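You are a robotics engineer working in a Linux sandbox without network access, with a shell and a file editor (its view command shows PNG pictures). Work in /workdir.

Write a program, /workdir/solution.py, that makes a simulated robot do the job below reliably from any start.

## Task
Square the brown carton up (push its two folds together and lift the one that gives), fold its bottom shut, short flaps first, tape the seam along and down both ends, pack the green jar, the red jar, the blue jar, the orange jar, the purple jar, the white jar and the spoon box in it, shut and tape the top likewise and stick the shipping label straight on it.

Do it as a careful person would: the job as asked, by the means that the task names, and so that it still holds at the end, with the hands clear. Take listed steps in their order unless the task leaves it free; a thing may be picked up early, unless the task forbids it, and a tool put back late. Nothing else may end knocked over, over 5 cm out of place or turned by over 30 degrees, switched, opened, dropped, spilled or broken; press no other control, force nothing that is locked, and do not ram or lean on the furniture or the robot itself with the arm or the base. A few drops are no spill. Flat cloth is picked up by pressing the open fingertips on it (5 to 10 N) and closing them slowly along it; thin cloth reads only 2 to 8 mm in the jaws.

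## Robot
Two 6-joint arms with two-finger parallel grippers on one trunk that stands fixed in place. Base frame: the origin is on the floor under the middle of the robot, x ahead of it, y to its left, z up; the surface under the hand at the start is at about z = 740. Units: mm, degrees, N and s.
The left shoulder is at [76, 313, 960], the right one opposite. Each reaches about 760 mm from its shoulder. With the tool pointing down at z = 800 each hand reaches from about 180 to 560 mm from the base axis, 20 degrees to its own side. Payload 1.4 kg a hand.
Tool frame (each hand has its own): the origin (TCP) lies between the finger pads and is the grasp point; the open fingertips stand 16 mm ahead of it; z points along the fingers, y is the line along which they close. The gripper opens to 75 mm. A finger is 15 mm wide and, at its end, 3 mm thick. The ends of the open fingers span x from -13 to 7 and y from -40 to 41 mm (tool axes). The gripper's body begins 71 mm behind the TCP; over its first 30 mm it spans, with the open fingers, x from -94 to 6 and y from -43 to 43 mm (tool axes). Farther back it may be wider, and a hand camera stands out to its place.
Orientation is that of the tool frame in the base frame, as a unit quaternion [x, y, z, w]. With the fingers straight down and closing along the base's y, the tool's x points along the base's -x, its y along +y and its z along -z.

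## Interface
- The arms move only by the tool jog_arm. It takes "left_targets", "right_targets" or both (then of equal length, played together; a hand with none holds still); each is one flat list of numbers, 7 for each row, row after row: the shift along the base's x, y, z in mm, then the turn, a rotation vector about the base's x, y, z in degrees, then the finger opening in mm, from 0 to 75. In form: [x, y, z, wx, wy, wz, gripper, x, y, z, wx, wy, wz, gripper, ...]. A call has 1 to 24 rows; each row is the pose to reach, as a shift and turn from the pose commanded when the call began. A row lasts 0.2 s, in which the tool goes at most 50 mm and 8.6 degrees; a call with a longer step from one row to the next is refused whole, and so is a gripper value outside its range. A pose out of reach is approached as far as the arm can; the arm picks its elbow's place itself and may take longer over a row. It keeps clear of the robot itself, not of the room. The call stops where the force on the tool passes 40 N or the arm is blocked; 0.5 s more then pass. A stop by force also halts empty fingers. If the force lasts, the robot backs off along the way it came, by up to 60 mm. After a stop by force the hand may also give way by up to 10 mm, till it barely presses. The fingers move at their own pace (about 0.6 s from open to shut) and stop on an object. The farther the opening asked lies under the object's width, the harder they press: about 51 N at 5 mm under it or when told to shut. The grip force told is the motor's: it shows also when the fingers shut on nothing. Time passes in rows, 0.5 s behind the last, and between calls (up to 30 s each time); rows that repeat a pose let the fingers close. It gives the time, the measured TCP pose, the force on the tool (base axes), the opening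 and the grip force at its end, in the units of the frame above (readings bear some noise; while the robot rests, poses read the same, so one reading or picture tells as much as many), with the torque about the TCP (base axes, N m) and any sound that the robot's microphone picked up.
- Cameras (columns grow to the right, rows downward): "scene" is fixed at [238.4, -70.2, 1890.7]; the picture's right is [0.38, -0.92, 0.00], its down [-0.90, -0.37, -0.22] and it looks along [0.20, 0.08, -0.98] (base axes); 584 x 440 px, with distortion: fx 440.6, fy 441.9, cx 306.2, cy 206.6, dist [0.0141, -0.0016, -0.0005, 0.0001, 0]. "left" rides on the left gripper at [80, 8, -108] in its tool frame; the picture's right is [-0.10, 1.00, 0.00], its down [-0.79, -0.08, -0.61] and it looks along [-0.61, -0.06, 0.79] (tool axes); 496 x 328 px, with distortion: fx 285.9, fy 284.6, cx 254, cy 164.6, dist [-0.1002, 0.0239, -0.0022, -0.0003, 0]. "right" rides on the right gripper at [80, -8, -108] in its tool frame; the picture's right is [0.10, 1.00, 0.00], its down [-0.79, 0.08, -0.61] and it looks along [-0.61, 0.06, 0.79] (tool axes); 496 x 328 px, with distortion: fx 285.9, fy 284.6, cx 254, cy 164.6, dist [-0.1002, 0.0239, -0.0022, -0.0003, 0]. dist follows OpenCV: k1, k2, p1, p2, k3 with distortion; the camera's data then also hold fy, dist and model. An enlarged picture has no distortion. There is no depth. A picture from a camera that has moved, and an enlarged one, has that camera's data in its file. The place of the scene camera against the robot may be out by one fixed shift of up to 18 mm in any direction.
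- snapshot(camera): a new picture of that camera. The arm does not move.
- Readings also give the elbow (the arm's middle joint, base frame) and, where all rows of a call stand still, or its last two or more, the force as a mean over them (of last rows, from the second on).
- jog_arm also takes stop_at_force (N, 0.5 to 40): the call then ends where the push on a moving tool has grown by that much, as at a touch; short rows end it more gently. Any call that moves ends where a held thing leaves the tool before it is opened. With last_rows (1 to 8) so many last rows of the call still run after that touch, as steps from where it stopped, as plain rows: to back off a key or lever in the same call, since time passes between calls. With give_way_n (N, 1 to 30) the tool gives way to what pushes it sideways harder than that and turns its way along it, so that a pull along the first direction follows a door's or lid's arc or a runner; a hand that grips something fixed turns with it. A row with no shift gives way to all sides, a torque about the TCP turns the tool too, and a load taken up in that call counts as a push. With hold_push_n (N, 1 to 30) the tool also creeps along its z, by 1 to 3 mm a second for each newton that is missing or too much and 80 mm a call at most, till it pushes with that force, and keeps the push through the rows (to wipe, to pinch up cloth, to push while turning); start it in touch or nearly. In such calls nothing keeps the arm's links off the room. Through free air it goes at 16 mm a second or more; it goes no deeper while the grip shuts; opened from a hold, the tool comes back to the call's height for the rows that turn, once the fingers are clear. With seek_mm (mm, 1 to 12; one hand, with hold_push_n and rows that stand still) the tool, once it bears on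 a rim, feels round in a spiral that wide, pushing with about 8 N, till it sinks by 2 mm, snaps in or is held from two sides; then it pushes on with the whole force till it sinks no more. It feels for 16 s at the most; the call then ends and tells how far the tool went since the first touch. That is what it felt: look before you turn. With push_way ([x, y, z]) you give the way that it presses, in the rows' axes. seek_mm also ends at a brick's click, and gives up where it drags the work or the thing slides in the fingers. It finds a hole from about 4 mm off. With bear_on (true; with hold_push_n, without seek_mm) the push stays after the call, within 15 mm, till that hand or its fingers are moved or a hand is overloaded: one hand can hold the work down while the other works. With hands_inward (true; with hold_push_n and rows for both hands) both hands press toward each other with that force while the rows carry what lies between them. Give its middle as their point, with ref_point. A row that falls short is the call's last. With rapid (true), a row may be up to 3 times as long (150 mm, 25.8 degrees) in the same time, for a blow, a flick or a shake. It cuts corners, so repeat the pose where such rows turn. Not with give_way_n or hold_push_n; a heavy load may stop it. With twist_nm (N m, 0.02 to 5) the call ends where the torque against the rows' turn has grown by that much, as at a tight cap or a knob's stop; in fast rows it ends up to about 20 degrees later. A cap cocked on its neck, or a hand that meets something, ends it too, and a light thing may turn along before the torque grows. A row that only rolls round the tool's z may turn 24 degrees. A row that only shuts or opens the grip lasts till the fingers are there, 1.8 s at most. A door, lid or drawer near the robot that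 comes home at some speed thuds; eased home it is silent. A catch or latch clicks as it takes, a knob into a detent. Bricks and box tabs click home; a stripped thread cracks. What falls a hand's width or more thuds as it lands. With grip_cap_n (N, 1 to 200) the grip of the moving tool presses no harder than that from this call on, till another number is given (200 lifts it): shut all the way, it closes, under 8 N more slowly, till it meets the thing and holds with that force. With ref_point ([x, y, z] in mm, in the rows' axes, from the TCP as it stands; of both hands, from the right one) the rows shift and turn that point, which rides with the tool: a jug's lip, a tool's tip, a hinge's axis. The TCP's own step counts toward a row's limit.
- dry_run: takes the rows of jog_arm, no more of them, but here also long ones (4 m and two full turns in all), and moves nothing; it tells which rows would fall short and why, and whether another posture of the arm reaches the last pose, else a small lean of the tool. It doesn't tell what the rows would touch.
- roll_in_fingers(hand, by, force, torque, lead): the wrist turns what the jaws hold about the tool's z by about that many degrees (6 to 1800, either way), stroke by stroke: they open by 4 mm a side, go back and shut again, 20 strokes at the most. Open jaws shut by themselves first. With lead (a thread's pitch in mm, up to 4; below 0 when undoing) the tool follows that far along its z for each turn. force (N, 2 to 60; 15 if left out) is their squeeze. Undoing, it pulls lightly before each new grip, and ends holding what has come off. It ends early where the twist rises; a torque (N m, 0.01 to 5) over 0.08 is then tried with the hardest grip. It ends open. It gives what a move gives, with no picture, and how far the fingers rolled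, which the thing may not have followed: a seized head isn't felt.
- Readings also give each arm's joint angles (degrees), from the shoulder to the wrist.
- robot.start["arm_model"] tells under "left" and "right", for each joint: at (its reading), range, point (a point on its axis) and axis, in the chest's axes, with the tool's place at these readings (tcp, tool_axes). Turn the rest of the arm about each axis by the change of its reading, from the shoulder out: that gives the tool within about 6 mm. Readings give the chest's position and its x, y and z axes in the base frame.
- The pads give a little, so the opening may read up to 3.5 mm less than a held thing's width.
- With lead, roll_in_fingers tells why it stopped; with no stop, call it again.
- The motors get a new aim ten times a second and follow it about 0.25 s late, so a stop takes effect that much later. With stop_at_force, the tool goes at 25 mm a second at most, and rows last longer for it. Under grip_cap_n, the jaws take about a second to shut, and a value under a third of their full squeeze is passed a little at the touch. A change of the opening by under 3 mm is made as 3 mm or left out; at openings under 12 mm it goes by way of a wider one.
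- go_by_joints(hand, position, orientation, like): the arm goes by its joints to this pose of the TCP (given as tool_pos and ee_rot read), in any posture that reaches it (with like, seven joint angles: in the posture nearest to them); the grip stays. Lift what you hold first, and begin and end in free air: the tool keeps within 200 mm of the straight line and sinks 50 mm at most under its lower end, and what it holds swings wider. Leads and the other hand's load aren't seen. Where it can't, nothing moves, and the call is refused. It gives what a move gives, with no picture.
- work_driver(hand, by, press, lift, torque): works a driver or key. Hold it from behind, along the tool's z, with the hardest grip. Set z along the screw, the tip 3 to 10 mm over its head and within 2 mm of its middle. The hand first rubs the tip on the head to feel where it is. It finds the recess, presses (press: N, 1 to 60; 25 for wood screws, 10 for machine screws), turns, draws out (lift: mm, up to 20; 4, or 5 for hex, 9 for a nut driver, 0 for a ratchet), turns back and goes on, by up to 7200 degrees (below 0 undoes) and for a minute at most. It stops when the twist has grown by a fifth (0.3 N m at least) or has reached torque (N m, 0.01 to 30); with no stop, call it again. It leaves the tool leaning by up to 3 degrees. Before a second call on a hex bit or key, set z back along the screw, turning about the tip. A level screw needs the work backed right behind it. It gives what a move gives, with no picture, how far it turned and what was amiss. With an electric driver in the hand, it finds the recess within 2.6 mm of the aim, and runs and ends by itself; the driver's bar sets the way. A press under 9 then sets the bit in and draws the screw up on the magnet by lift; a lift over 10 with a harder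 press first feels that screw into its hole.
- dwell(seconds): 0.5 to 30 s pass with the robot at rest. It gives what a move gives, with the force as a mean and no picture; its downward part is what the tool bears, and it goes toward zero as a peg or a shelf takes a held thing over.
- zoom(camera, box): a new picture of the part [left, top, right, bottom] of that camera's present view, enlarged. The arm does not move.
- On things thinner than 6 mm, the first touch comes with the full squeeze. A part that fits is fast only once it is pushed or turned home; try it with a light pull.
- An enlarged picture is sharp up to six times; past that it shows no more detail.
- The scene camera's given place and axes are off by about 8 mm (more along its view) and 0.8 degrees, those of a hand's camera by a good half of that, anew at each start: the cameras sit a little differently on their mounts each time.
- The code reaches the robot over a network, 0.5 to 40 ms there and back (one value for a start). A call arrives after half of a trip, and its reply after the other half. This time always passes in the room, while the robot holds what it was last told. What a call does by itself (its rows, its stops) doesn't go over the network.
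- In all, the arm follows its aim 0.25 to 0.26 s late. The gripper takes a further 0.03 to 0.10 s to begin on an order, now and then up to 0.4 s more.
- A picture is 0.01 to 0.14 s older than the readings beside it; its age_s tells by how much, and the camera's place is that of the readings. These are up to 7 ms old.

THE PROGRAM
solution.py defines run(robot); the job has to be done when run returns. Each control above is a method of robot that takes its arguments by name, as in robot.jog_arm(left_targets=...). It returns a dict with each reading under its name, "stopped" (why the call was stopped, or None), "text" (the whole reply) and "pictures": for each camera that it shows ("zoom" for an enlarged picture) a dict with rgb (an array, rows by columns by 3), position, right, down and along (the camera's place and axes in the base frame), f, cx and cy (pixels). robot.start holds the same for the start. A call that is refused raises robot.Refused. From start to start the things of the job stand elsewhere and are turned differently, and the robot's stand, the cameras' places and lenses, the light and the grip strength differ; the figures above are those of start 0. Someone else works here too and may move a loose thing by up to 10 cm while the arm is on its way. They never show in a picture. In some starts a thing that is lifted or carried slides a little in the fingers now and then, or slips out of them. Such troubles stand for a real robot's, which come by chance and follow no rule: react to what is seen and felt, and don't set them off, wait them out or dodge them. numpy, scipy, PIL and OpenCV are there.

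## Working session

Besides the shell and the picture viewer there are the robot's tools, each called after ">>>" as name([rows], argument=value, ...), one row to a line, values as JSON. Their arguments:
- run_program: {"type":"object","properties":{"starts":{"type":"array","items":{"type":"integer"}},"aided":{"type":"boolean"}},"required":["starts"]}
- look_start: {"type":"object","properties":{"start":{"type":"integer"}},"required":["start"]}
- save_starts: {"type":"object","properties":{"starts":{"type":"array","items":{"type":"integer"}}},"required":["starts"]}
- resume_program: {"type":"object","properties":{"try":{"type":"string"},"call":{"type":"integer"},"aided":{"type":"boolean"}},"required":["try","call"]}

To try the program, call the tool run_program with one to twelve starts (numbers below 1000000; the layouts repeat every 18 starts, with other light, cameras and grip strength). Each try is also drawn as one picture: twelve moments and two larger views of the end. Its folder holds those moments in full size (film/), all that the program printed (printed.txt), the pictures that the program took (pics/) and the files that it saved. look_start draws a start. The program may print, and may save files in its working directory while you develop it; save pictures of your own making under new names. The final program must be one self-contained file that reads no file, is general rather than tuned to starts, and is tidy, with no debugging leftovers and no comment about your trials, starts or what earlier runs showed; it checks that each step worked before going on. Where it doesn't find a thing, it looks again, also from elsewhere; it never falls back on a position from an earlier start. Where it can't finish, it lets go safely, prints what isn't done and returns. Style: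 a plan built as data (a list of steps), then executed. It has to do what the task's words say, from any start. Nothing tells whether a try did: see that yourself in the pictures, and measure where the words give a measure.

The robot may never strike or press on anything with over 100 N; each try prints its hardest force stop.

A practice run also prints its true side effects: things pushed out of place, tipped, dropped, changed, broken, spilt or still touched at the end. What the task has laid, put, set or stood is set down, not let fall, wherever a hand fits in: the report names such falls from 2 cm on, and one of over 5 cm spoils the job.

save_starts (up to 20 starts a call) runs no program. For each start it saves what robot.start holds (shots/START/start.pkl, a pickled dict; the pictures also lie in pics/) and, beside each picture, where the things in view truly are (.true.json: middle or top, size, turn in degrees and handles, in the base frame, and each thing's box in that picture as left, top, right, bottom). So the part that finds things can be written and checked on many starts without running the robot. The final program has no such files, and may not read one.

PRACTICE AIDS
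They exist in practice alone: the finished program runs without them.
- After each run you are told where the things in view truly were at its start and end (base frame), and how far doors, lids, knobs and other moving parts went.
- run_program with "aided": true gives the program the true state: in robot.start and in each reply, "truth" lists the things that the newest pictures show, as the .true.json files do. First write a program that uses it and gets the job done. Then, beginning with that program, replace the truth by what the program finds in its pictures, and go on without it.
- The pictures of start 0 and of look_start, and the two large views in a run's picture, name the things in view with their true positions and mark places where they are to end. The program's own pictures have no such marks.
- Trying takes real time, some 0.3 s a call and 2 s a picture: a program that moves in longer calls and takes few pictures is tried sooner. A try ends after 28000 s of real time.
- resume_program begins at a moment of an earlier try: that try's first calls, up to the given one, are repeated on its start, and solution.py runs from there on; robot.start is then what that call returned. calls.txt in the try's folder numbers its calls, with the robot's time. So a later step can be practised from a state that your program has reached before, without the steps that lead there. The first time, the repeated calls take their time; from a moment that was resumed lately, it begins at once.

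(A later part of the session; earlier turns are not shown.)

```bash
cd /workdir; cat src/a_geometry.py src/b_arm.py
```

```text
"""Square, fold, tape, pack and label a shipping carton with two soft-jointed arms.

Lengths are in mm, angles in degrees, forces in N. A pose is a 4 x 4 matrix in the base frame;
most functions also take whole arrays of poses, so that many ways of doing a step can be
compared at once.
"""
import itertools
import re
from collections import namedtuple

import cv2
import numpy as np
from scipy import ndimage, sparse, spatial
from scipy.optimize import least_squares
from scipy.spatial.transform import Rotation


class Trouble(Exception):
    """A step could not be done, or did not have its effect."""


def expect(holds, otherwise):
    if not holds:
        raise Trouble(otherwise)


# ---------------------------------------------------------------------------------------------
# Geometry
# ---------------------------------------------------------------------------------------------

X, Y, Z = np.eye(3)
DOWN = np.diag([-1.0, 1.0, -1.0, 1.0])
TABLE = 740.0


def vec(*parts):
    return np.stack(np.broadcast_arrays(*parts), -1).astype(float)


def sin(angle):
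    return np.sin(np.radians(angle))


def cos(angle):
    return np.cos(np.radians(angle))


def atan2(y, x):
    return np.degrees(np.arctan2(y, x))


def wrap(angle, period=360):
    return (angle + period / 2) % period - period / 2


def norm(v):
    return np.linalg.norm(v, axis=-1)


def unit(v):
    return np.asarray(v, float) / norm(v)[..., None]


def shift(*parts):
    """A pure shift, from a vector or from its three parts."""
    offset = vec(*parts) if len(parts) == 3 else np.asarray(parts[0], float)
    pose = np.broadcast_to(np.eye(4), offset.shape[:-1] + (4, 4)).copy()
    pose[..., :3, 3] = offset
    return pose


def rot(axis, angle):
    """A pure turn about a unit axis."""
    cross = np.zeros((4, 4))
    cross[:3, :3] = np.cross(np.eye(3), axis)
    angle = np.asarray(angle, float)[..., None, None]
    return np.eye(4) + sin(angle) * cross + (1 - cos(angle)) * (cross @ cross)


def twist(numbers):
    """The pose given by a shift and a rotation vector."""
    numbers = np.asarray(numbers, float)
    pose = shift(numbers[..., :3])
    pose[..., :3, :3] = Rotation.from_rotvec(numbers[..., 3:6], degrees=True).as_matrix()
    return pose


def turn_between(a, b):
    """The rotation vector, in base axes, that takes pose a to pose b."""
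    turn = b[..., :3, :3] @ np.swapaxes(a[..., :3, :3], -1, -2)
    return Rotation.from_matrix(turn).as_rotvec(degrees=True)


def blend(a, b, share):
    """The poses at these shares of the straight way from a to b."""
    share = np.asarray(share, float)[..., None]
    pose = twist(np.concatenate([share * np.zeros(3), share * turn_between(a, b)], -1)) @ a
    pose[..., :3, 3] = place(a) + share * (place(b) - place(a))
    return pose


def inv(pose):
    back = np.zeros_like(pose)
    back[..., :3, :3] = np.swapaxes(pose[..., :3, :3], -1, -2)
    back[..., :3, 3] = -np.einsum('...ij,...j->...i', back[..., :3, :3], place(pose))
    back[..., 3, 3] = 1
    return back


def place(pose):
    return pose[..., :3, 3]


def heading(pose):
    return atan2(pose[..., 1, 0], pose[..., 0, 0])


def along(pose, direction):
    return np.einsum('...ij,...j->...i', pose[..., :3, :3], np.asarray(direction, float))


def at(pose, point):
    return along(pose, point) + place(pose)


def on_table(x, y, yaw=0):
    return shift(x, y, TABLE) @ rot(Z, yaw)


def choices(**ranges):
    """All combinations of the named values, as one column of shape (n, 1) for each name."""
    columns = np.array(list(itertools.product(*ranges.values())), float).T[..., None]
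    return namedtuple('Choices', ranges)(*columns)


Solid = namedtuple('Solid', 'pose half rounding', defaults=(0,))


def block(pose, low, high):
    """The solid between two corners given in this frame."""
    low, high = np.asarray(low, float), np.asarray(high, float)
    return Solid(pose @ shift((low + high) / 2), np.abs(high - low) / 2)


def drum(pose, radius, height):
    """An upright cylinder standing on the origin of this frame."""
    return Solid(pose @ shift(0, 0, height / 2), vec(radius, radius, height / 2), radius)


def distance(solid, points):
    """Signed distances of points (..., n, 3) from a solid."""
    local = (points - place(solid.pose)[..., None, :]) @ solid.pose[..., :3, :3]
    x, y, z = np.moveaxis(np.abs(local) - solid.half + solid.rounding * (X + Y), -1, 0)
    side = np.hypot(np.maximum(x, 0), np.maximum(y, 0)) + np.minimum(np.maximum(x, y), 0)
    side -= solid.rounding
    return np.hypot(np.maximum(side, 0), np.maximum(z, 0)) + np.minimum(np.maximum(side, z), 0)


def gap(balls, solids):
    """The least room between balls (..., n, 4: centre and radius) and the solids."""
    least = np.full(balls.shape[:-2], 999.0)
    for solid in solids:
        least = np.minimum(least, (distance(solid, balls[..., :3]) - balls[..., 3]).min(-1))
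    return least


def gap_between(a, b):
    """The least room between two sets of balls."""
    apart = norm(a[..., :, None, :3] - b[..., None, :, :3])
    return (apart - a[..., :, None, 3] - b[..., None, :, 3]).min((-1, -2))


def carried(pose, balls):
    """Balls given in a frame, in the base frame."""
    centres = balls[..., :3] @ np.swapaxes(pose[..., :3, :3], -1, -2) + place(pose)[..., None, :]
    return np.concatenate([centres, np.broadcast_to(balls[..., 3:], centres.shape[:-1] + (1,))], -1)


# ---------------------------------------------------------------------------------------------
# The arms: kinematics and shape
# ---------------------------------------------------------------------------------------------

HANDS = ('left', 'right')
OTHER = {'left': 'right', 'right': 'left'}
SIDE = {'left': -1, 'right': 1}
BASE = {hand: vec(60, -300 * side, 960) for hand, side in SIDE.items()}
JOINT_LOW = vec(-148, -88, 2, -88, 2, -118)
JOINT_HIGH = vec(173, 118, 175, 88, 178, 118)
STIFFNESS = vec(300, 330, 250, 12, 12, 10) * 1000
UPPER_ARM, FOREARM, WRIST, WRIST_TO_TCP = 264, vec(-60, 0, 245), 74, vec(44, 0, 166.3)
LINK_WEIGHTS = ((1, 14.4, (0, 0, 132)), (2, 9.6, (-30, 0, 122)), (3, 4.6, (0, 0, 37)),
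                (4, 3.9, (0, 0, 20)), (5, 6.9, (5, 0, 80)))
FLEX_PER_NM = vec(0, 0.05, 0.07, 0.3, 0.3, 0)
PLAY = vec(0, 0, 0, 0.1, 0.1, 0.2)
TIP = 16
FINGER_PROFILE = ((1.5, 3, -6), (12, 5.6, -15), (23, 8, -25), (36, 12.5, -36), (48, 17, -47),
                  (60, 21, -66), (71, 24, -93))


def joint_axes(hand):
    side = SIDE[hand]
    return np.array([side * Z, Y, Y, Y, side * X, side * Z])


def link_frames(hand, joints):
    """The frames of the six links, each with its origin on its joint."""
    angles = np.moveaxis(joints - vec(0, 0, 0, 0, 90, 0), -1, 0)
    offsets = (BASE[hand], 20 * X, UPPER_ARM * Z, FOREARM, WRIST * Z, 0 * Z)
    frames, frame = [], np.eye(4)
    for offset, axis, angle in zip(offsets, joint_axes(hand), angles):
        frame = frame @ shift(offset) @ rot(axis, angle)
        frames.append(frame)
    return frames


def forward(hand, joints):
    return link_frames(hand, joints)[5] @ shift(WRIST_TO_TCP)


def inverse(hand, pose):
    """The joint angles for a pose; the elbow angle is negative where it is too far away."""
    wrist = at(pose, -WRIST_TO_TCP) - BASE[hand]
    swing = atan2(wrist[..., 1], wrist[..., 0])
    local = rot(Z, -swing) @ pose
    lean = np.degrees(np.arcsin(np.clip(-local[..., 1, 2], -1, 1)))
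    slope = wrap(atan2(local[..., 0, 2], local[..., 2, 2]) - 120) + 120
    roll = heading(rot(X, -lean) @ rot(Y, -slope) @ local)
    out = np.hypot(wrist[..., 0], wrist[..., 1]) - 20 - WRIST * sin(slope)
    up = wrist[..., 2] - WRIST * cos(slope)
    lower, crank = norm(FOREARM), atan2(-FOREARM[0], FOREARM[2])
    cosine = (out ** 2 + up ** 2 - UPPER_ARM ** 2 - lower ** 2) / (2 * UPPER_ARM * lower)
    bend = np.degrees(np.arccos(np.clip(cosine, -1, 1)))
    shoulder = atan2(out, up) - atan2(lower * sin(bend), UPPER_ARM + lower * cos(bend))
    elbow = np.where(cosine < 1, bend + crank, -100 * cosine)
    side = SIDE[hand]
    return vec(side * swing, shoulder, elbow, slope - shoulder - elbow, 90 + side * lean, side * roll)


def joint_room(joints):
    """Degrees left before the nearest joint limit; a nearly straight elbow counts as one."""
    room = np.minimum(joints - JOINT_LOW, JOINT_HIGH - joints)
    return np.minimum(room.min(-1), (joints[..., 2] - 22) / 2)


def joint_torques(hand, frames, point, force, link=5):
    """What a force at a point of this link does to each joint, in N mm."""
    torques = [(along(frame, axis) * np.cross(point - place(frame), force)).sum(-1) * (n <= link)
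               for n, (frame, axis) in enumerate(zip(frames, joint_axes(hand)))]
    return vec(*torques)


def flex(hand, joints):
    """How far the arm's own weight bends the joints beyond their readings."""
    frames = link_frames(hand, joints)
    torque = sum(joint_torques(hand, frames, at(frames[link], middle), -weight * Z, link)
                 for link, weight, middle in LINK_WEIGHTS) / 1000
    return FLEX_PER_NM * torque + PLAY * np.tanh(torque / 0.1)


def finger_shape():
    """Balls that fill one finger, its inner face at y = 0; the first two are its tip."""
    return np.array([(x, thick / 2, TIP - depth, thick / 2)
                     for depth, thick, back in FINGER_PROFILE
                     for x in np.linspace(7 - thick / 2, back + thick / 2, 2 + int(depth ** 0.5 / 2.4))])


FINGER = finger_shape()
HAND_BODY = np.array(
    [(x, y, -80, 14) for x in (-81, -56, -31, -6) for y in (-29, 0, 29)]
    + [(x, y, z, 2) for x in (-93, 6) for y in (-41, 41) for z in (-72, -90)]
    + [(-44, 0, z, 29) for z in (-110, -145, -180)] + [(-85, 0, -104, 14)]
    + [(x, 0, -127, 8) for x in (0, 20, 40, 60)] + [(90, 0, -125, 24)], float)
LINK_SHAPES = {1: np.array([(0, 0, z, 42) for z in (90, 180, 264)], float),
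               2: np.array([(-60, 0, z, 42) for z in (10, 70, 130, 190, 245)], float),
               3: np.array([(-40, 0, 30, 38), (-65, 0, 74, 40)], float)}


def finger_balls(opening, first=0):
    """Both fingers in the tool frame, from ball number `first` on."""
    one = FINGER[first:] + np.asarray(opening, float)[..., None, None] * vec(0, 0.5, 0, 0)
    return np.concatenate([one, one * vec(1, -1, 1, 1)], -2)


def body_balls(hand, joints):
    """The arm and the hand without its fingers."""
    frames = link_frames(hand, joints)
    parts = [carried(frames[link], shape) for link, shape in LINK_SHAPES.items()]
    return np.concatenate(parts + [carried(frames[5] @ shift(WRIST_TO_TCP), HAND_BODY)], -2)


def arm_balls(hand, pose, opening):
    fingers = carried(pose, finger_balls(opening))
    return np.concatenate([body_balls(hand, inverse(hand, pose)), fingers], -2)
```

```bash
cd /workdir; cat src/c_motion.py
```

```text
# ---------------------------------------------------------------------------------------------
# Moving the arms. Aims are true poses; the errors of the readings and the give of the soft
# joints under a load or a wanted push are made up for in the commands.
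# ---------------------------------------------------------------------------------------------

Aim = namedtuple('Aim', 'pose opening force', defaults=(None, (0, 0, 0)))
Option = namedtuple('Option', 'merit number way opening')
Load = namedtuple('Load', 'weight middle balls')
NO_LOAD = Load(0, 0 * Z, np.zeros((0, 4)))
ROWS_PER_CALL, ROW_SHIFT, ROW_TURN = 24, 48, 8.3
HOME = vec(-10, -5, 95, 70, 90, 0)


class Arm:
    """One arm: what it reads, what it was told, and how its readings err."""

    def __init__(self, hand, reply):
        self.hand = hand
        self.joint_error, self.base_error, self.camera_error = np.zeros(6), np.zeros(3), np.zeros(6)
        self.load, self.contact, self.trim = NO_LOAD, TIP * Z, np.zeros(6)
        self.read(reply)
        self.opening = self.width
        self.accept()

    def read(self, reply):
        self.joints = np.delete(np.array(reply[self.hand + '_joint angles'], float), 2)
        self.reading = shift(reply[self.hand + '_tool_pos'])
        self.reading[:3, :3] = Rotation.from_quat(reply[self.hand + '_ee_rot']).as_matrix()
        self.width = reply[self.hand + '_width']

    def accept(self):
        """After a stop the robot takes the measured pose as the commanded one."""
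        self.command, self.aim, self.force = self.reading, self.pose, np.zeros(3)

    @property
    def pose(self):
        rounding = place(self.reading) - place(forward(self.hand, self.joints))
        joints = self.joints + self.joint_error + flex(self.hand, self.joints)
        return shift(self.base_error + rounding) @ forward(self.hand, joints)

    def joints_for(self, pose):
        return inverse(self.hand, shift(-self.base_error) @ pose) - self.joint_error

    def pose_for(self, joints):
        return shift(self.base_error) @ forward(self.hand, joints + self.joint_error)

    def lead(self, joints, force):
        """How far the command must lead the joints to bear the load and push with this force."""
        frames = link_frames(self.hand, joints)
        tool = frames[5] @ shift(WRIST_TO_TCP)
        torque = (joint_torques(self.hand, frames, at(tool, self.contact), force)
                  + joint_torques(self.hand, frames, at(tool, self.load.middle), self.load.weight * Z))
        return np.degrees(torque / STIFFNESS)

    def command_for(self, pose, force):
        joints = self.joints_for(pose)
        joints = joints - flex(self.hand, joints) + self.trim
        joints = joints + self.lead(joints, force)
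        if (joints < JOINT_LOW).any() or (joints > JOINT_HIGH).any():
            raise Trouble(f'the {self.hand} arm cannot reach')
        return forward(self.hand, joints)

    def push(self):
        """The force that the contact point exerts, from how far the joints trail the command."""
        idle = self.lead(self.joints, np.zeros(3))
        trail = inverse(self.hand, self.command) - self.trim - self.joints - idle
        return np.linalg.lstsq((self.lead(self.joints, np.eye(3)) - idle).T, trail, rcond=None)[0]

    def balls(self, pose=None, opening=None):
        pose = self.aim if pose is None else pose
        own = arm_balls(self.hand, pose, self.opening if opening is None else opening)
        return np.concatenate([own, carried(pose, self.load.balls)], -2)


class Cell:
    """The robot in its room."""

    def __init__(self, robot):
        self.robot = robot
        self.arms = {hand: Arm(hand, robot.start) for hand in HANDS}
        self.things = {'table': [block(np.eye(4), (-300, -1500, 600), (1500, 1500, TABLE))],
                       'robot': [block(np.eye(4), (-200, -500, 600), (145, 500, 912)),
                                 drum(shift(-80, 0, 900), 68, 1000)]}

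    def call(self, control, **arguments):
        reply = getattr(self.robot, control)(**arguments)
        if 'left_joint angles' in reply:
            for arm in self.arms.values():
                arm.read(reply)
        return reply

    def solids(self, *without):
        return [solid for name, parts in self.things.items() if name not in without for solid in parts]

    def move(self, speed=30, hold=0, stop_at_force=None, **ways):
        """Takes each named hand through its aims, in step with the other, at `speed` mm a row.

        Tells whether a touch ended the move; any other stop is trouble.
        """
        ways = {hand: [way] if isinstance(way, Aim) else list(way) for hand, way in ways.items()}
        now = {hand: Aim(self.arms[hand].aim, self.arms[hand].opening, self.arms[hand].force)
               for hand in ways}
        rows = []
        for aims in zip(*ways.values()):
            goal = {hand: Aim(now[hand].pose if aim.pose is None else aim.pose,
                              now[hand].opening if aim.opening is None else aim.opening,
                              np.asarray(aim.force, float)) for hand, aim in zip(ways, aims)}
            count = max(max(norm(place(goal[hand].pose) - place(now[hand].pose)) / speed,
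                            norm(turn_between(now[hand].pose, goal[hand].pose)) / min(7.5, speed / 3),
                            norm(goal[hand].force - now[hand].force) / 4, 1) for hand in ways)
            for share in np.linspace(0, 1, int(count + 0.99) + 1)[1:]:
                rows.append({hand: Aim(blend(now[hand].pose, goal[hand].pose, share), goal[hand].opening,
                                       now[hand].force + share * (goal[hand].force - now[hand].force))
                             for hand in ways})
            now = goal
        return self.play(rows + rows[-1:] * hold, stop_at_force)

    def play(self, rows, stop_at_force=None):
        """Sends rows of aims to the robot, adding rows wherever a step would be too long."""
        hands = list(rows[0])
        commands, last = [], {hand: self.arms[hand].command for hand in hands}
        for row in rows:
            goal = {hand: self.arms[hand].command_for(aim.pose, aim.force) for hand, aim in row.items()}
            count = max(max(norm(place(goal[hand]) - place(last[hand])) / ROW_SHIFT,
                            norm(turn_between(last[hand], goal[hand])) / ROW_TURN) for hand in hands)
            commands += [(row, {hand: blend(last[hand], goal[hand], share) for hand in hands})
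                         for share in np.linspace(0, 1, int(count) + 2)[1:]]
            last = goal
        options = {'stop_at_force': stop_at_force} if stop_at_force else {}
        for first in range(0, len(commands), ROWS_PER_CALL):
            part = commands[first:first + ROWS_PER_CALL]
            for hand in hands:
                start = self.arms[hand].command
                options[hand + '_targets'] = [
                    float(number) for row, poses in part for number in
                    (*place(poses[hand] - start), *turn_between(start, poses[hand]), row[hand].opening)]
            reply = self.call('jog_arm', **options)
            row, poses = part[-1]
            for hand in hands:
                arm = self.arms[hand]
                (arm.aim, arm.opening, arm.force), arm.command = row[hand], poses[hand]
            if reply['stopped'] or re.search('commanded pose is now|out of reach', reply['text']):
                for hand in hands:
                    self.arms[hand].accept()
                if stop_at_force and 'limit' not in str(reply['stopped']):
                    return True
                raise Trouble(reply['stopped'] or 'an arm fell short of its aim')
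        return False

    def felt(self, hand):
        """The mean force that a resting hand exerts on its surroundings, less what it carries."""
        reply = self.call('dwell', seconds=0.6)
        return -np.array(reply[hand + '_mean force']) - self.arms[hand].load.weight * Z

    def press(self, hand, direction, force, most=20):
        """Creeps on in this direction until the hand presses with the force; tells how far it went."""
        arm, gone = self.arms[hand], 0
        while gone < most and (missing := force - self.felt(hand) @ direction) > 0:
            step = np.clip(missing / 3, 0.7, 2)
            gone += step
            self.move(**{hand: Aim(shift(step * direction) @ arm.aim, None, arm.force)})
        return gone

    def grip(self, hand, opening):
        arm = self.arms[hand]
        self.move(hold=3, **{hand: Aim(None, opening, arm.force)})
        return arm.width

    def room(self, hand, poses, opening, without=(), touched=(), extra=()):
        """Joint room (degrees) and free room (mm) of ways (n, k, 4, 4) for one hand.

        Things named in `without` are left out; only the fingertips may reach those in `touched`.
        """
        arm = self.arms[hand]
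        joint = joint_room(arm.joints_for(poses)).min(-1)
        free, good = np.full(len(poses), -99.0), joint > 0
        poses, opening = poses[good], np.broadcast_to(opening, poses.shape[:2])[good]
        body = np.concatenate([body_balls(hand, inverse(hand, poses)), carried(poses, arm.load.balls)], -2)
        solids = self.solids('table', *without) + list(extra)
        near = list(touched) + self.things['table']
        free[good] = np.min([gap(body, solids + near), gap(carried(poses, finger_balls(opening)), solids),
                             3 * gap(carried(poses, finger_balls(opening, 6)), near)], 0).min(-1)
        return joint, free

    def options(self, hand, poses, opening, cost=0, **scene):
        """The feasible ones of several ways (n, k, 4, 4) for one hand, the best first."""
        merits = merit(*self.room(hand, poses, opening, **scene)) - np.ravel(cost)
        opening = np.broadcast_to(opening, poses.shape[:2])
        return [Option(merits[n], n, poses[n], opening[n])
                for n in np.argsort(-merits)[:40] if np.isfinite(merits[n])]

    def pair(self, left=None, right=None):
        """The best options for two hands that keep apart, and their merit; a hand with none stands still."""
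        options = {hand: given if given is not None else
                   [Option(2, 0, self.arms[hand].aim[None], self.arms[hand].opening)]
                   for hand, given in zip(HANDS, (left, right))}
        balls = {hand: [self.arms[hand].balls(option.way, option.opening) for option in options[hand]]
                 for hand in HANDS}
        sums = sorted(((a.merit + b.merit, i, j) for i, a in enumerate(options['left'])
                       for j, b in enumerate(options['right'])), reverse=True)
        top, picks = -np.inf, None
        for total, i, j in sums[:600]:
            if total <= top:
                break
            apart = gap_between(balls['left'][i], balls['right'][j]).min()
            if apart > 6 and (score := total - max(0, 1 - apart / 25)) > top:
                top, picks = score, {'left': options['left'][i], 'right': options['right'][j]}
        return top, picks

    def choose(self, hand, poses, opening, cost=0, **scene):
        """The best of several ways for one hand, with the other standing still."""
        return best([self.pair(**{hand: self.options(hand, poses, opening, cost, **scene)})])[hand]

    def travel(self, hand, pose, opening=None, without=()):
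        """Takes a hand to a pose by a way that keeps clear of everything known."""
        arm = self.arms[hand]
        opening = arm.opening if opening is None else opening
        solids, other = self.solids(*without), self.arms[OTHER[hand]].balls()

        def clearance(joints):
            balls = arm.balls(arm.pose_for(joints), max(opening, arm.opening))
            return np.minimum(gap(balls, solids), gap_between(balls, other) - 10)

        ends = np.array([arm.aim, pose])
        raised = shift(0, 0, vec(0, 50, 110, 190))[:, None] @ ends
        nodes = arm.joints_for(raised.reshape(-1, 4, 4))
        spread = np.random.default_rng(0).normal(0, 25, (90, 6))
        nodes = np.vstack([nodes, HOME, (nodes[0] + nodes[1] + HOME) / 3 + spread,
                           nodes[:2].repeat(15, 0) + spread[:30] / 2])
        nodes = nodes[(joint_room(nodes) > 4) | (np.arange(len(nodes)) < 2)]
        for wanted in (30, 15, 5):
            corners = find_way(nodes, clearance, wanted)
            if corners is not None:
                break
        else:
            raise Trouble(f'no free way for the {hand} arm')
        rows = []
        for a, b in zip(corners, corners[1:]):
            poses = arm.pose_for(np.linspace(a, b, 20))
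            count = max(norm(np.diff(place(poses), axis=0)).max() / (25 if arm.load.weight else 40),
                        norm(turn_between(poses[:-1], poses[1:])).max() / 7.5) * 19
            poses = arm.pose_for(np.linspace(a, b, int(count) + 2)[1:])
            rows += [{hand: Aim(step, opening, np.zeros(3))} for step in (*poses, poses[-1])]
        self.play(rows)

    def go_home(self, *hands):
        for hand in hands:
            self.travel(hand, self.arms[hand].pose_for(HOME))


def find_way(nodes, clearance, wanted):
    """The shortest chain of joint-space nodes from node 0 to node 1 that has enough room.

    Near the two ends, which may lie close to things, the room only has to grow steadily.
    """
    weights = vec(1, 1, 1, 0.5, 0.5, 0.3)
    lengths = norm((nodes[:, None] - nodes) * weights) + 10
    at_ends, checked = clearance(nodes[:2]) - 3, set()
    for _ in range(150):
        total, before = sparse.csgraph.dijkstra(lengths, indices=1, return_predecessors=True)
        if not np.isfinite(total[0]):
            return None
        chain = [0]
        while chain[-1] != 1:
            chain.append(before[chain[-1]])
        for a, b in zip(chain, chain[1:]):
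            if (a, b) in checked:
                continue
            steps = np.linspace(nodes[a], nodes[b], int(lengths[a, b] / 1.5))
            from_ends = norm((steps[:, None] - nodes[:2]) * weights)
            if (clearance(steps) < np.minimum(wanted, (at_ends + from_ends).min(-1))).any():
                lengths[a, b] = lengths[b, a] = np.inf
                break
            checked.add((a, b))
        else:
            return nodes[chain]
    return None


def merit(joint, free):
    """How good a way with this joint room and free room is; about 2 where both are ample."""
    score = np.minimum(joint / 12, 1) + np.minimum(free / 15, 1)
    score = score + (np.minimum(joint, 30) + np.minimum(free, 40)) / 300
    return np.where((joint > 3) & (free > 0), score, -np.inf)


def best(scored):
    """The plan with the highest merit among (merit, plan) pairs."""
    top, plan = max(scored, key=lambda entry: entry[0], default=(-np.inf, None))
    if not np.isfinite(top):
        raise Trouble('there is no room for the hands')
    return plan


def attitudes(hand, point, progress=0):
    """A spread of ways to hold the hand over a point, and how far each is from straight down.

    Some of them come more upright as `progress` goes from 0 to 1.
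    """
    c = choices(out=range(0, 76, 15), side=range(-45, 46, 15), spin=range(-100, 101, 25),
                rise=(0, 30) if np.any(progress) else (0,))
    swing = atan2(*(point - BASE[hand])[1::-1])
    poses = rot(Z, swing) @ rot(Y, c.rise * progress - c.out) @ rot(X, c.side) @ rot(Z, c.spin) @ DOWN
    return poses, np.ravel(np.hypot(c.out, c.side) + np.abs(c.spin) / 4 + c.rise / 3)
```

```bash
cd /workdir; cat src/d_carton.py src/m_fold.py
```

```text
# ---------------------------------------------------------------------------------------------
# The carton's shape
# ---------------------------------------------------------------------------------------------

LONG, SHORT, CARD, FLAP = 220, 150, 3.5, 75
LONG_WALL, SHORT_WALL = 91, 84
HALF_FLAT = LONG_WALL / 2 + FLAP
SPRING_BACK, OVERFOLD = 46, 134
SHORT_FLAPS, LONG_FLAPS = (0, 2), (1, 3)
UPRIGHT, SHUT = (0, 0, 0, 0), (90, 90, 90, 90)


def right_fold(angle):
    """The rising fold of a sleeve that lies on a long wall, whose middle is the origin."""
    return vec(0, -LONG / 2 - SHORT * cos(angle), CARD + SHORT * sin(angle))


def sleeve_solids(base, angle):
    """The four sides, flaps included, of a lying sleeve that is opened by this angle."""
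    low, top = base @ shift(0, -LONG / 2, CARD), base @ shift(right_fold(angle))
    across = shift(0, LONG, 0)
    return [block(low, (-HALF_FLAT, 0, -CARD), (HALF_FLAT, LONG, 0)),
            block(top, (-HALF_FLAT, 0, 0), (HALF_FLAT, LONG, CARD)),
            block(low @ rot(X, -angle), (-HALF_FLAT, -SHORT, -CARD), (HALF_FLAT, 0, 0)),
            block(low @ across @ rot(X, -angle), (-HALF_FLAT, -SHORT, 0), (HALF_FLAT, 0, CARD))]


def hinge(box, side):
    """The frame of an upper flap's crease: x along it, y inward, z along the unfolded flap.

    A box's frame lies in its middle, x along the seam, z up; side 0 is the one at +x.
    """
    out, up = (SHORT, LONG_WALL) if side in LONG_FLAPS else (LONG, SHORT_WALL)
    return box @ rot(Z, 90 * side) @ shift(out / 2, 0, up / 2) @ rot(Z, 90)


def flap_solid(box, side, angle):
    half = (LONG if side in LONG_FLAPS else SHORT) / 2 - CARD
    return block(hinge(box, side) @ rot(X, -np.asarray(angle)), (-half, -CARD, 0), (half, 0, FLAP))


def wall_solid(box, side):
    half, height = (LONG / 2, LONG_WALL) if side in LONG_FLAPS else (SHORT / 2, SHORT_WALL)
    return block(hinge(box, side), (-half, -CARD, -height), (half, 0, 0))


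def box_solids(box, upper=UPRIGHT, lower=UPRIGHT):
    return ([flap_solid(box, side, upper[side]) for side in range(4)]
            + [wall_solid(box, side) for side in range(4)]
            + [flap_solid(box @ rot(X, 180), side, lower[side]) for side in range(4)])


def box_outline(above, below):
    """Small balls along the edges of a box that reaches this far above and below its middle."""
    grid = choices(x=np.linspace(-1, 1, 7), y=np.linspace(-1, 1, 5), z=np.linspace(-1, 1, 7))
    points = np.hstack(grid)
    points = points[(np.abs(points) == 1).sum(-1) >= 2]
    x, y, z = points.T
    return vec(x * (LONG / 2 + CARD), y * (SHORT / 2 + CARD), (above - below + z * (above + below)) / 2, 0)


# ---------------------------------------------------------------------------------------------
# Squaring, turning and folding the carton
# ---------------------------------------------------------------------------------------------

# Stages of squaring: opening angle, squeezing force, slide to the right, lift of the left fold.
SQUEEZE = ((2, 0, 0, 0), (2, 19, 0, 0), (8, 19, 0, 0), (16, 17, 0, 0), (30, 13, 0, 0), (40, 9, 0, 4),
           (50, 7, 0, 14), (60, 5.5, 0, 26), (70, 4.5, 60, 28), (80, 4, 130, 28), (90, 3.5, 130, 16),
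           (100, 3, 130, 5))
CAGE = 34
PRESS_SPOTS = (-100, -85, -70, -57, -33, -17, 0, 17, 33, 57, 70, 85, 100)


def inset(x):
    """How far the edge of the flat sleeve stands back at this place: the flaps are narrower."""
    return CARD * (np.abs(x) > LONG_WALL / 2)


def cage_point(angle, lean):
    """Where the lower fingertip goes: on the fold at first, later with the corner between the jaws."""
    share = np.clip((angle - 30) / 40, 0, 1)
    rise = 0.7 + share * (CARD - CAGE * sin(lean) - 0.7)
    steep = np.maximum(angle, 70)
    return right_fold(angle) + vec(0, -share * (CARD + rise * cos(steep)) / sin(steep), rise)


def square_up(cell, base):
    """Opens the flat sleeve, carries it clear of the jars and over-folds it so that it stays square.

    `base` is the frame of its lower long wall, y toward the left fold. Returns its new frame.
    """
    left, right = cell.arms['left'], cell.arms['right']
    angle, force, slide, lift = np.array(SQUEEZE, float).T
    bases = base @ shift(0, -slide - LONG / 2, 0) @ rot(X, atan2(lift, LONG)) @ shift(0, LONG / 2, 0)
    rest = base @ shift(0, -slide[-1], 0)
    sleeve = sleeve_solids(bases, angle)
    early = np.clip((60 - angle) / 30, 0, 1)

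    c = choices(x=PRESS_SPOTS, lean=(24, 30), late=(36, 48), out=(0, 14), spin=(0, 25, 50))
    lean = c.lean + (c.late - c.lean) * np.clip((angle - 55) / 35, 0, 1)
    attitude = rot(X, -lean) @ rot(Y, -c.out) @ rot(Z, c.spin) @ DOWN
    corners = vec(np.array([-5, -5, 6, 6]), np.array([-3, 3, -3, 3]), TIP)
    tips = along(attitude[:, :1], corners)
    lead = np.exp(-tips[..., 1:2]) / np.exp(-tips[..., 1:2]).sum(1, keepdims=True)
    contact = (lead * corners).sum(1, keepdims=True)
    height = np.maximum(2.8, 0.7 + along(attitude[:, :1], contact)[..., 2] - tips[..., 2].min(1, keepdims=True))
    lefts = shift(at(bases, vec(c.x, LONG / 2 - inset(c.x) * early, height)) - place(base)) @ base
    lefts = lefts @ attitude @ shift(-contact)
    cost = np.abs(c.x + 10) / 150 + (height - 2.8) / 3
    n = best(option[:2] for option in cell.options('left', lefts, 0, cost, without=['carton'], touched=sleeve))
    left.contact, left_x = contact[n, 0], c.x[n, 0]
    left_way = lefts[n]

    c = choices(x=PRESS_SPOTS, lean=(16, 22), out=(0, 8, 16))
    right.contact = vec(-3, -CAGE / 2, TIP)
    attitude = rot(X, c.lean) @ rot(Y, -c.out) @ DOWN @ shift(-right.contact)
    rights = bases @ shift(cage_point(angle, c.lean) + vec(c.x, inset(c.x) * early, 0)) @ attitude
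    over = np.array([100, 110, 120, 128, OVERFOLD])
    overs = rest @ shift(cage_point(over, c.lean) + vec(c.x, 0, 0)) @ attitude
    joint, free = cell.room('right', rights, CAGE, without=['carton'])
    joint = np.minimum(joint, joint_room(right.joints_for(overs)).min(-1))
    cost = np.abs(c.x - left_x) / 150 + np.abs(c.x + 10) / 300 + c.out / 100
    n = best(zip(merit(joint, free) - cost.ravel(), itertools.count()))
    right_way, over_way = rights[n], overs[n]

    line = unit(at(left_way, left.contact) - at(right_way, right.contact)) * force[:, None]
    outward = along(base, Y)

    def stand(away, up=(0, 0)):
        return {'left': Aim(shift(away * outward + up[0] * Z) @ left_way[0], 0),
                'right': Aim(shift(-away * outward + up[1] * Z) @ right_way[0], CAGE)}

    def squeeze(*stages, up=(0, 0)):
        cell.move(speed=14, hold=1,
                  left=[Aim(shift(up[0] * Z) @ left_way[k], 0, -line[k]) for k in stages],
                  right=[Aim(shift(up[1] * Z) @ right_way[k], CAGE, line[k]) for k in stages])
        return norm(at(left.pose, left.contact) - at(right.pose, right.contact))

    for hand, aim in stand(6, (70, 70)).items():
        cell.travel(hand, aim.pose, aim.opening)
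    for up in ((0, 0), (-0.5, -1.5), (0, 1.5), (1.5, 0), (1.5, 3), (0, -3)):
        cell.move(speed=18, hold=1, **stand(6, up))
        cell.move(hold=1, **stand(-1.5, up))
        shut = squeeze(1, up=up); cell.st()
        if squeeze(2, 3, 4, up=up) < shut - 5 or 'FAKE' in globals():
            break
        squeeze(3, 2, 1, 0, up=up)
    else:
        raise Trouble('the sleeve did not open')
    squeeze(5, 6, 7); cell.st(); cell.ang()
    squeeze(8, 9); cell.st(); cell.ang()
    squeeze(10, 11); cell.st(); cell.ang()
    cell.move(hold=1, right=Aim(None, CAGE, line[-1] - 3 * Z))
    cell.move(left=[Aim(shift(along(base, step)) @ left_way[-1]) for step in ((0, 25, 30), (0, 100, 130))])
    cell.move(speed=14, right=[Aim(pose, CAGE, -Z) for pose in over_way[1:]])
    cell.press('right', -Z, 7)
    cell.call('dwell', seconds=4)
    cell.move(speed=14, right=[Aim(shift(0, 0, 3) @ pose) for pose in (*over_way[-2::-1], right_way[-2])]
              + [Aim(shift(along(base, (0, -25, 45))) @ right_way[-2])])
    left.contact = right.contact = TIP * Z
    cell.things['carton'] = sleeve_solids(rest, 90)
    return rest


HUG, HUG_OPENING = 7, 60


def carry_way(start, goal, outline):
    """Poses of a box that is lifted, turned with its lowest corner clear of the table, and set down."""
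    way = blend(start, goal, np.linspace(0, 1, 7))
    way = shift(0, 0, TABLE + 22 - carried(way, outline)[..., 2].min(-1)) @ way
    return np.array([start, *way, goal])


def hug_end(hand, way):
    """Which end wall of the box is this hand's: +1 or -1 along its x."""
    return 1 if (along(way[len(way) // 2], X) @ Y > 0) == (hand == 'left') else -1


def hug_options(cell, hand, way, upper, lower, offset):
    """Ways for a hand's two fingertips to press on its end wall all along a carry."""
    end = hug_end(hand, way)
    c = choices(spin=range(0, 360, 15), lean=(-35, -20, 20, 35, 50, 65))
    grasp = (shift(end * (LONG / 2 + CARD + 6 * np.abs(sin(c.lean))), *offset) @ rot(Y, -90 * end)
             @ rot(Z, c.spin) @ rot(Y, -c.lean) @ shift(-1, 0, -TIP))
    off = shift(20 * end, 0, 0)
    boxes = np.array([way[0], *way, way[-1]])
    poses = np.array([way[0] @ off, *way, way[-1] @ off]) @ grasp
    tips = np.abs(offset) + HUG_OPENING / 2 * np.abs(vec(cos(c.spin), sin(c.spin)))
    cost = np.where((tips < vec(SHORT, SHORT_WALL) / 2 - 8).all(-1), np.abs(c.lean) / 250, np.inf)
    return cell.options(hand, poses, HUG_OPENING, cost, without=['carton'],
                        touched=box_solids(boxes, upper, lower))


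def plan_carry(cell, start, goal, upper, lower):
    """The merit of a carry, and the box's way with the best pair of grips."""
    reach = [LONG_WALL / 2 + max(CARD, FLAP * cos(flaps[1])) for flaps in (upper, lower)]
    way = carry_way(start, goal, box_outline(*reach))
    upward = np.clip(start[2, 1:3] + goal[2, 1:3], -1, 1) * vec(32, 16)
    plans = []
    for share in (0, 1):
        score, grips = cell.pair(*(hug_options(cell, hand, way, upper, lower, share * upward) for hand in HANDS))
        plans.append((score - share / 4, (way, grips)))
    return max(plans, key=lambda plan: plan[0])


def carry(cell, start, goal, upper, lower):
    """Takes the box between the fingertips of both hands from one pose on the table to another."""
    way, grips = best([plan_carry(cell, start, goal, upper, lower)])
    for hand in HANDS:
        cell.travel(hand, grips[hand].way[0], HUG_OPENING)
    aims = {hand: [Aim(pose, HUG_OPENING, -HUG * hug_end(hand, way) * along(box, X))
                   for pose, box in zip(grips[hand].way[1:], way)] for hand in HANDS}
    cell.move(speed=12, **{hand: [Aim(aims[hand][0].pose), aims[hand][0]] for hand in HANDS})
    cell.move(speed=18, hold=1, **{hand: aims[hand][1:] for hand in HANDS})
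    cell.st('carried'); cell.ang()
    cell.move(speed=15, **{hand: [Aim(pose) for pose in grips[hand].way[-2:]] for hand in HANDS})
    cell.things['carton'] = box_solids(goal, upper, lower)


def flap_options(cell, hand, box, side, angles, flaps, offset=0, face=1, opening=0, radius=48):
    """Ways for a fingertip to push one flap through these angles; each way begins off the flap.

    It pushes on the outer face (`face` 1) or the inner one (-1). Open fingers straddle the wall.
    """
    angles = np.array([angles[0], *angles], float)
    crease = hinge(box, side)
    off = 2 + 16 * (np.arange(len(angles)) == 0)
    points = at(rot(X, -angles), vec(offset, -CARD / 2 - face * (off + CARD / 2), radius))
    c = choices(spin=range(0, 360, 180 if opening else 30), lean=range(-30, 46, 15), tilt=range(-45, 46, 15))
    turns = rot(X, face * c.lean) @ rot(Y, c.tilt) @ rot(Z, c.spin) @ DOWN
    tip = vec(1, np.sign(cos(c.spin)) * (opening / 2 + 1.5) * bool(opening), TIP - 1)
    others = box_solids(box, flaps)[:8]
    others[side] = flap_solid(box, side, angles)
    return cell.options(hand, crease @ shift(points) @ turns @ shift(-tip), opening,
                        np.hypot(c.lean, c.tilt) / 300, without=['carton'], touched=others)


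def plan_flaps(cell, box, sides, angles, flaps, **how):
    """Ways for both hands to push two opposite flaps at once, in line with each other."""
    plans = []
    for offset in (0, -35, 35):
        score, ways = cell.pair(*(flap_options(cell, hand, box, sides[hand], angles, flaps,
                                               offset if sides[hand] < 2 else -offset, **how) for hand in HANDS))
        plans.append((score - abs(offset) / 150, ways))
    return best(plans)


def sides_by_hand(box, sides):
    """Which of two opposite flaps each hand takes."""
    left_first = place(hinge(box, sides[0]))[1] > place(hinge(box, sides[1]))[1]
    return dict(zip(HANDS, sides if left_first else sides[::-1]))
```

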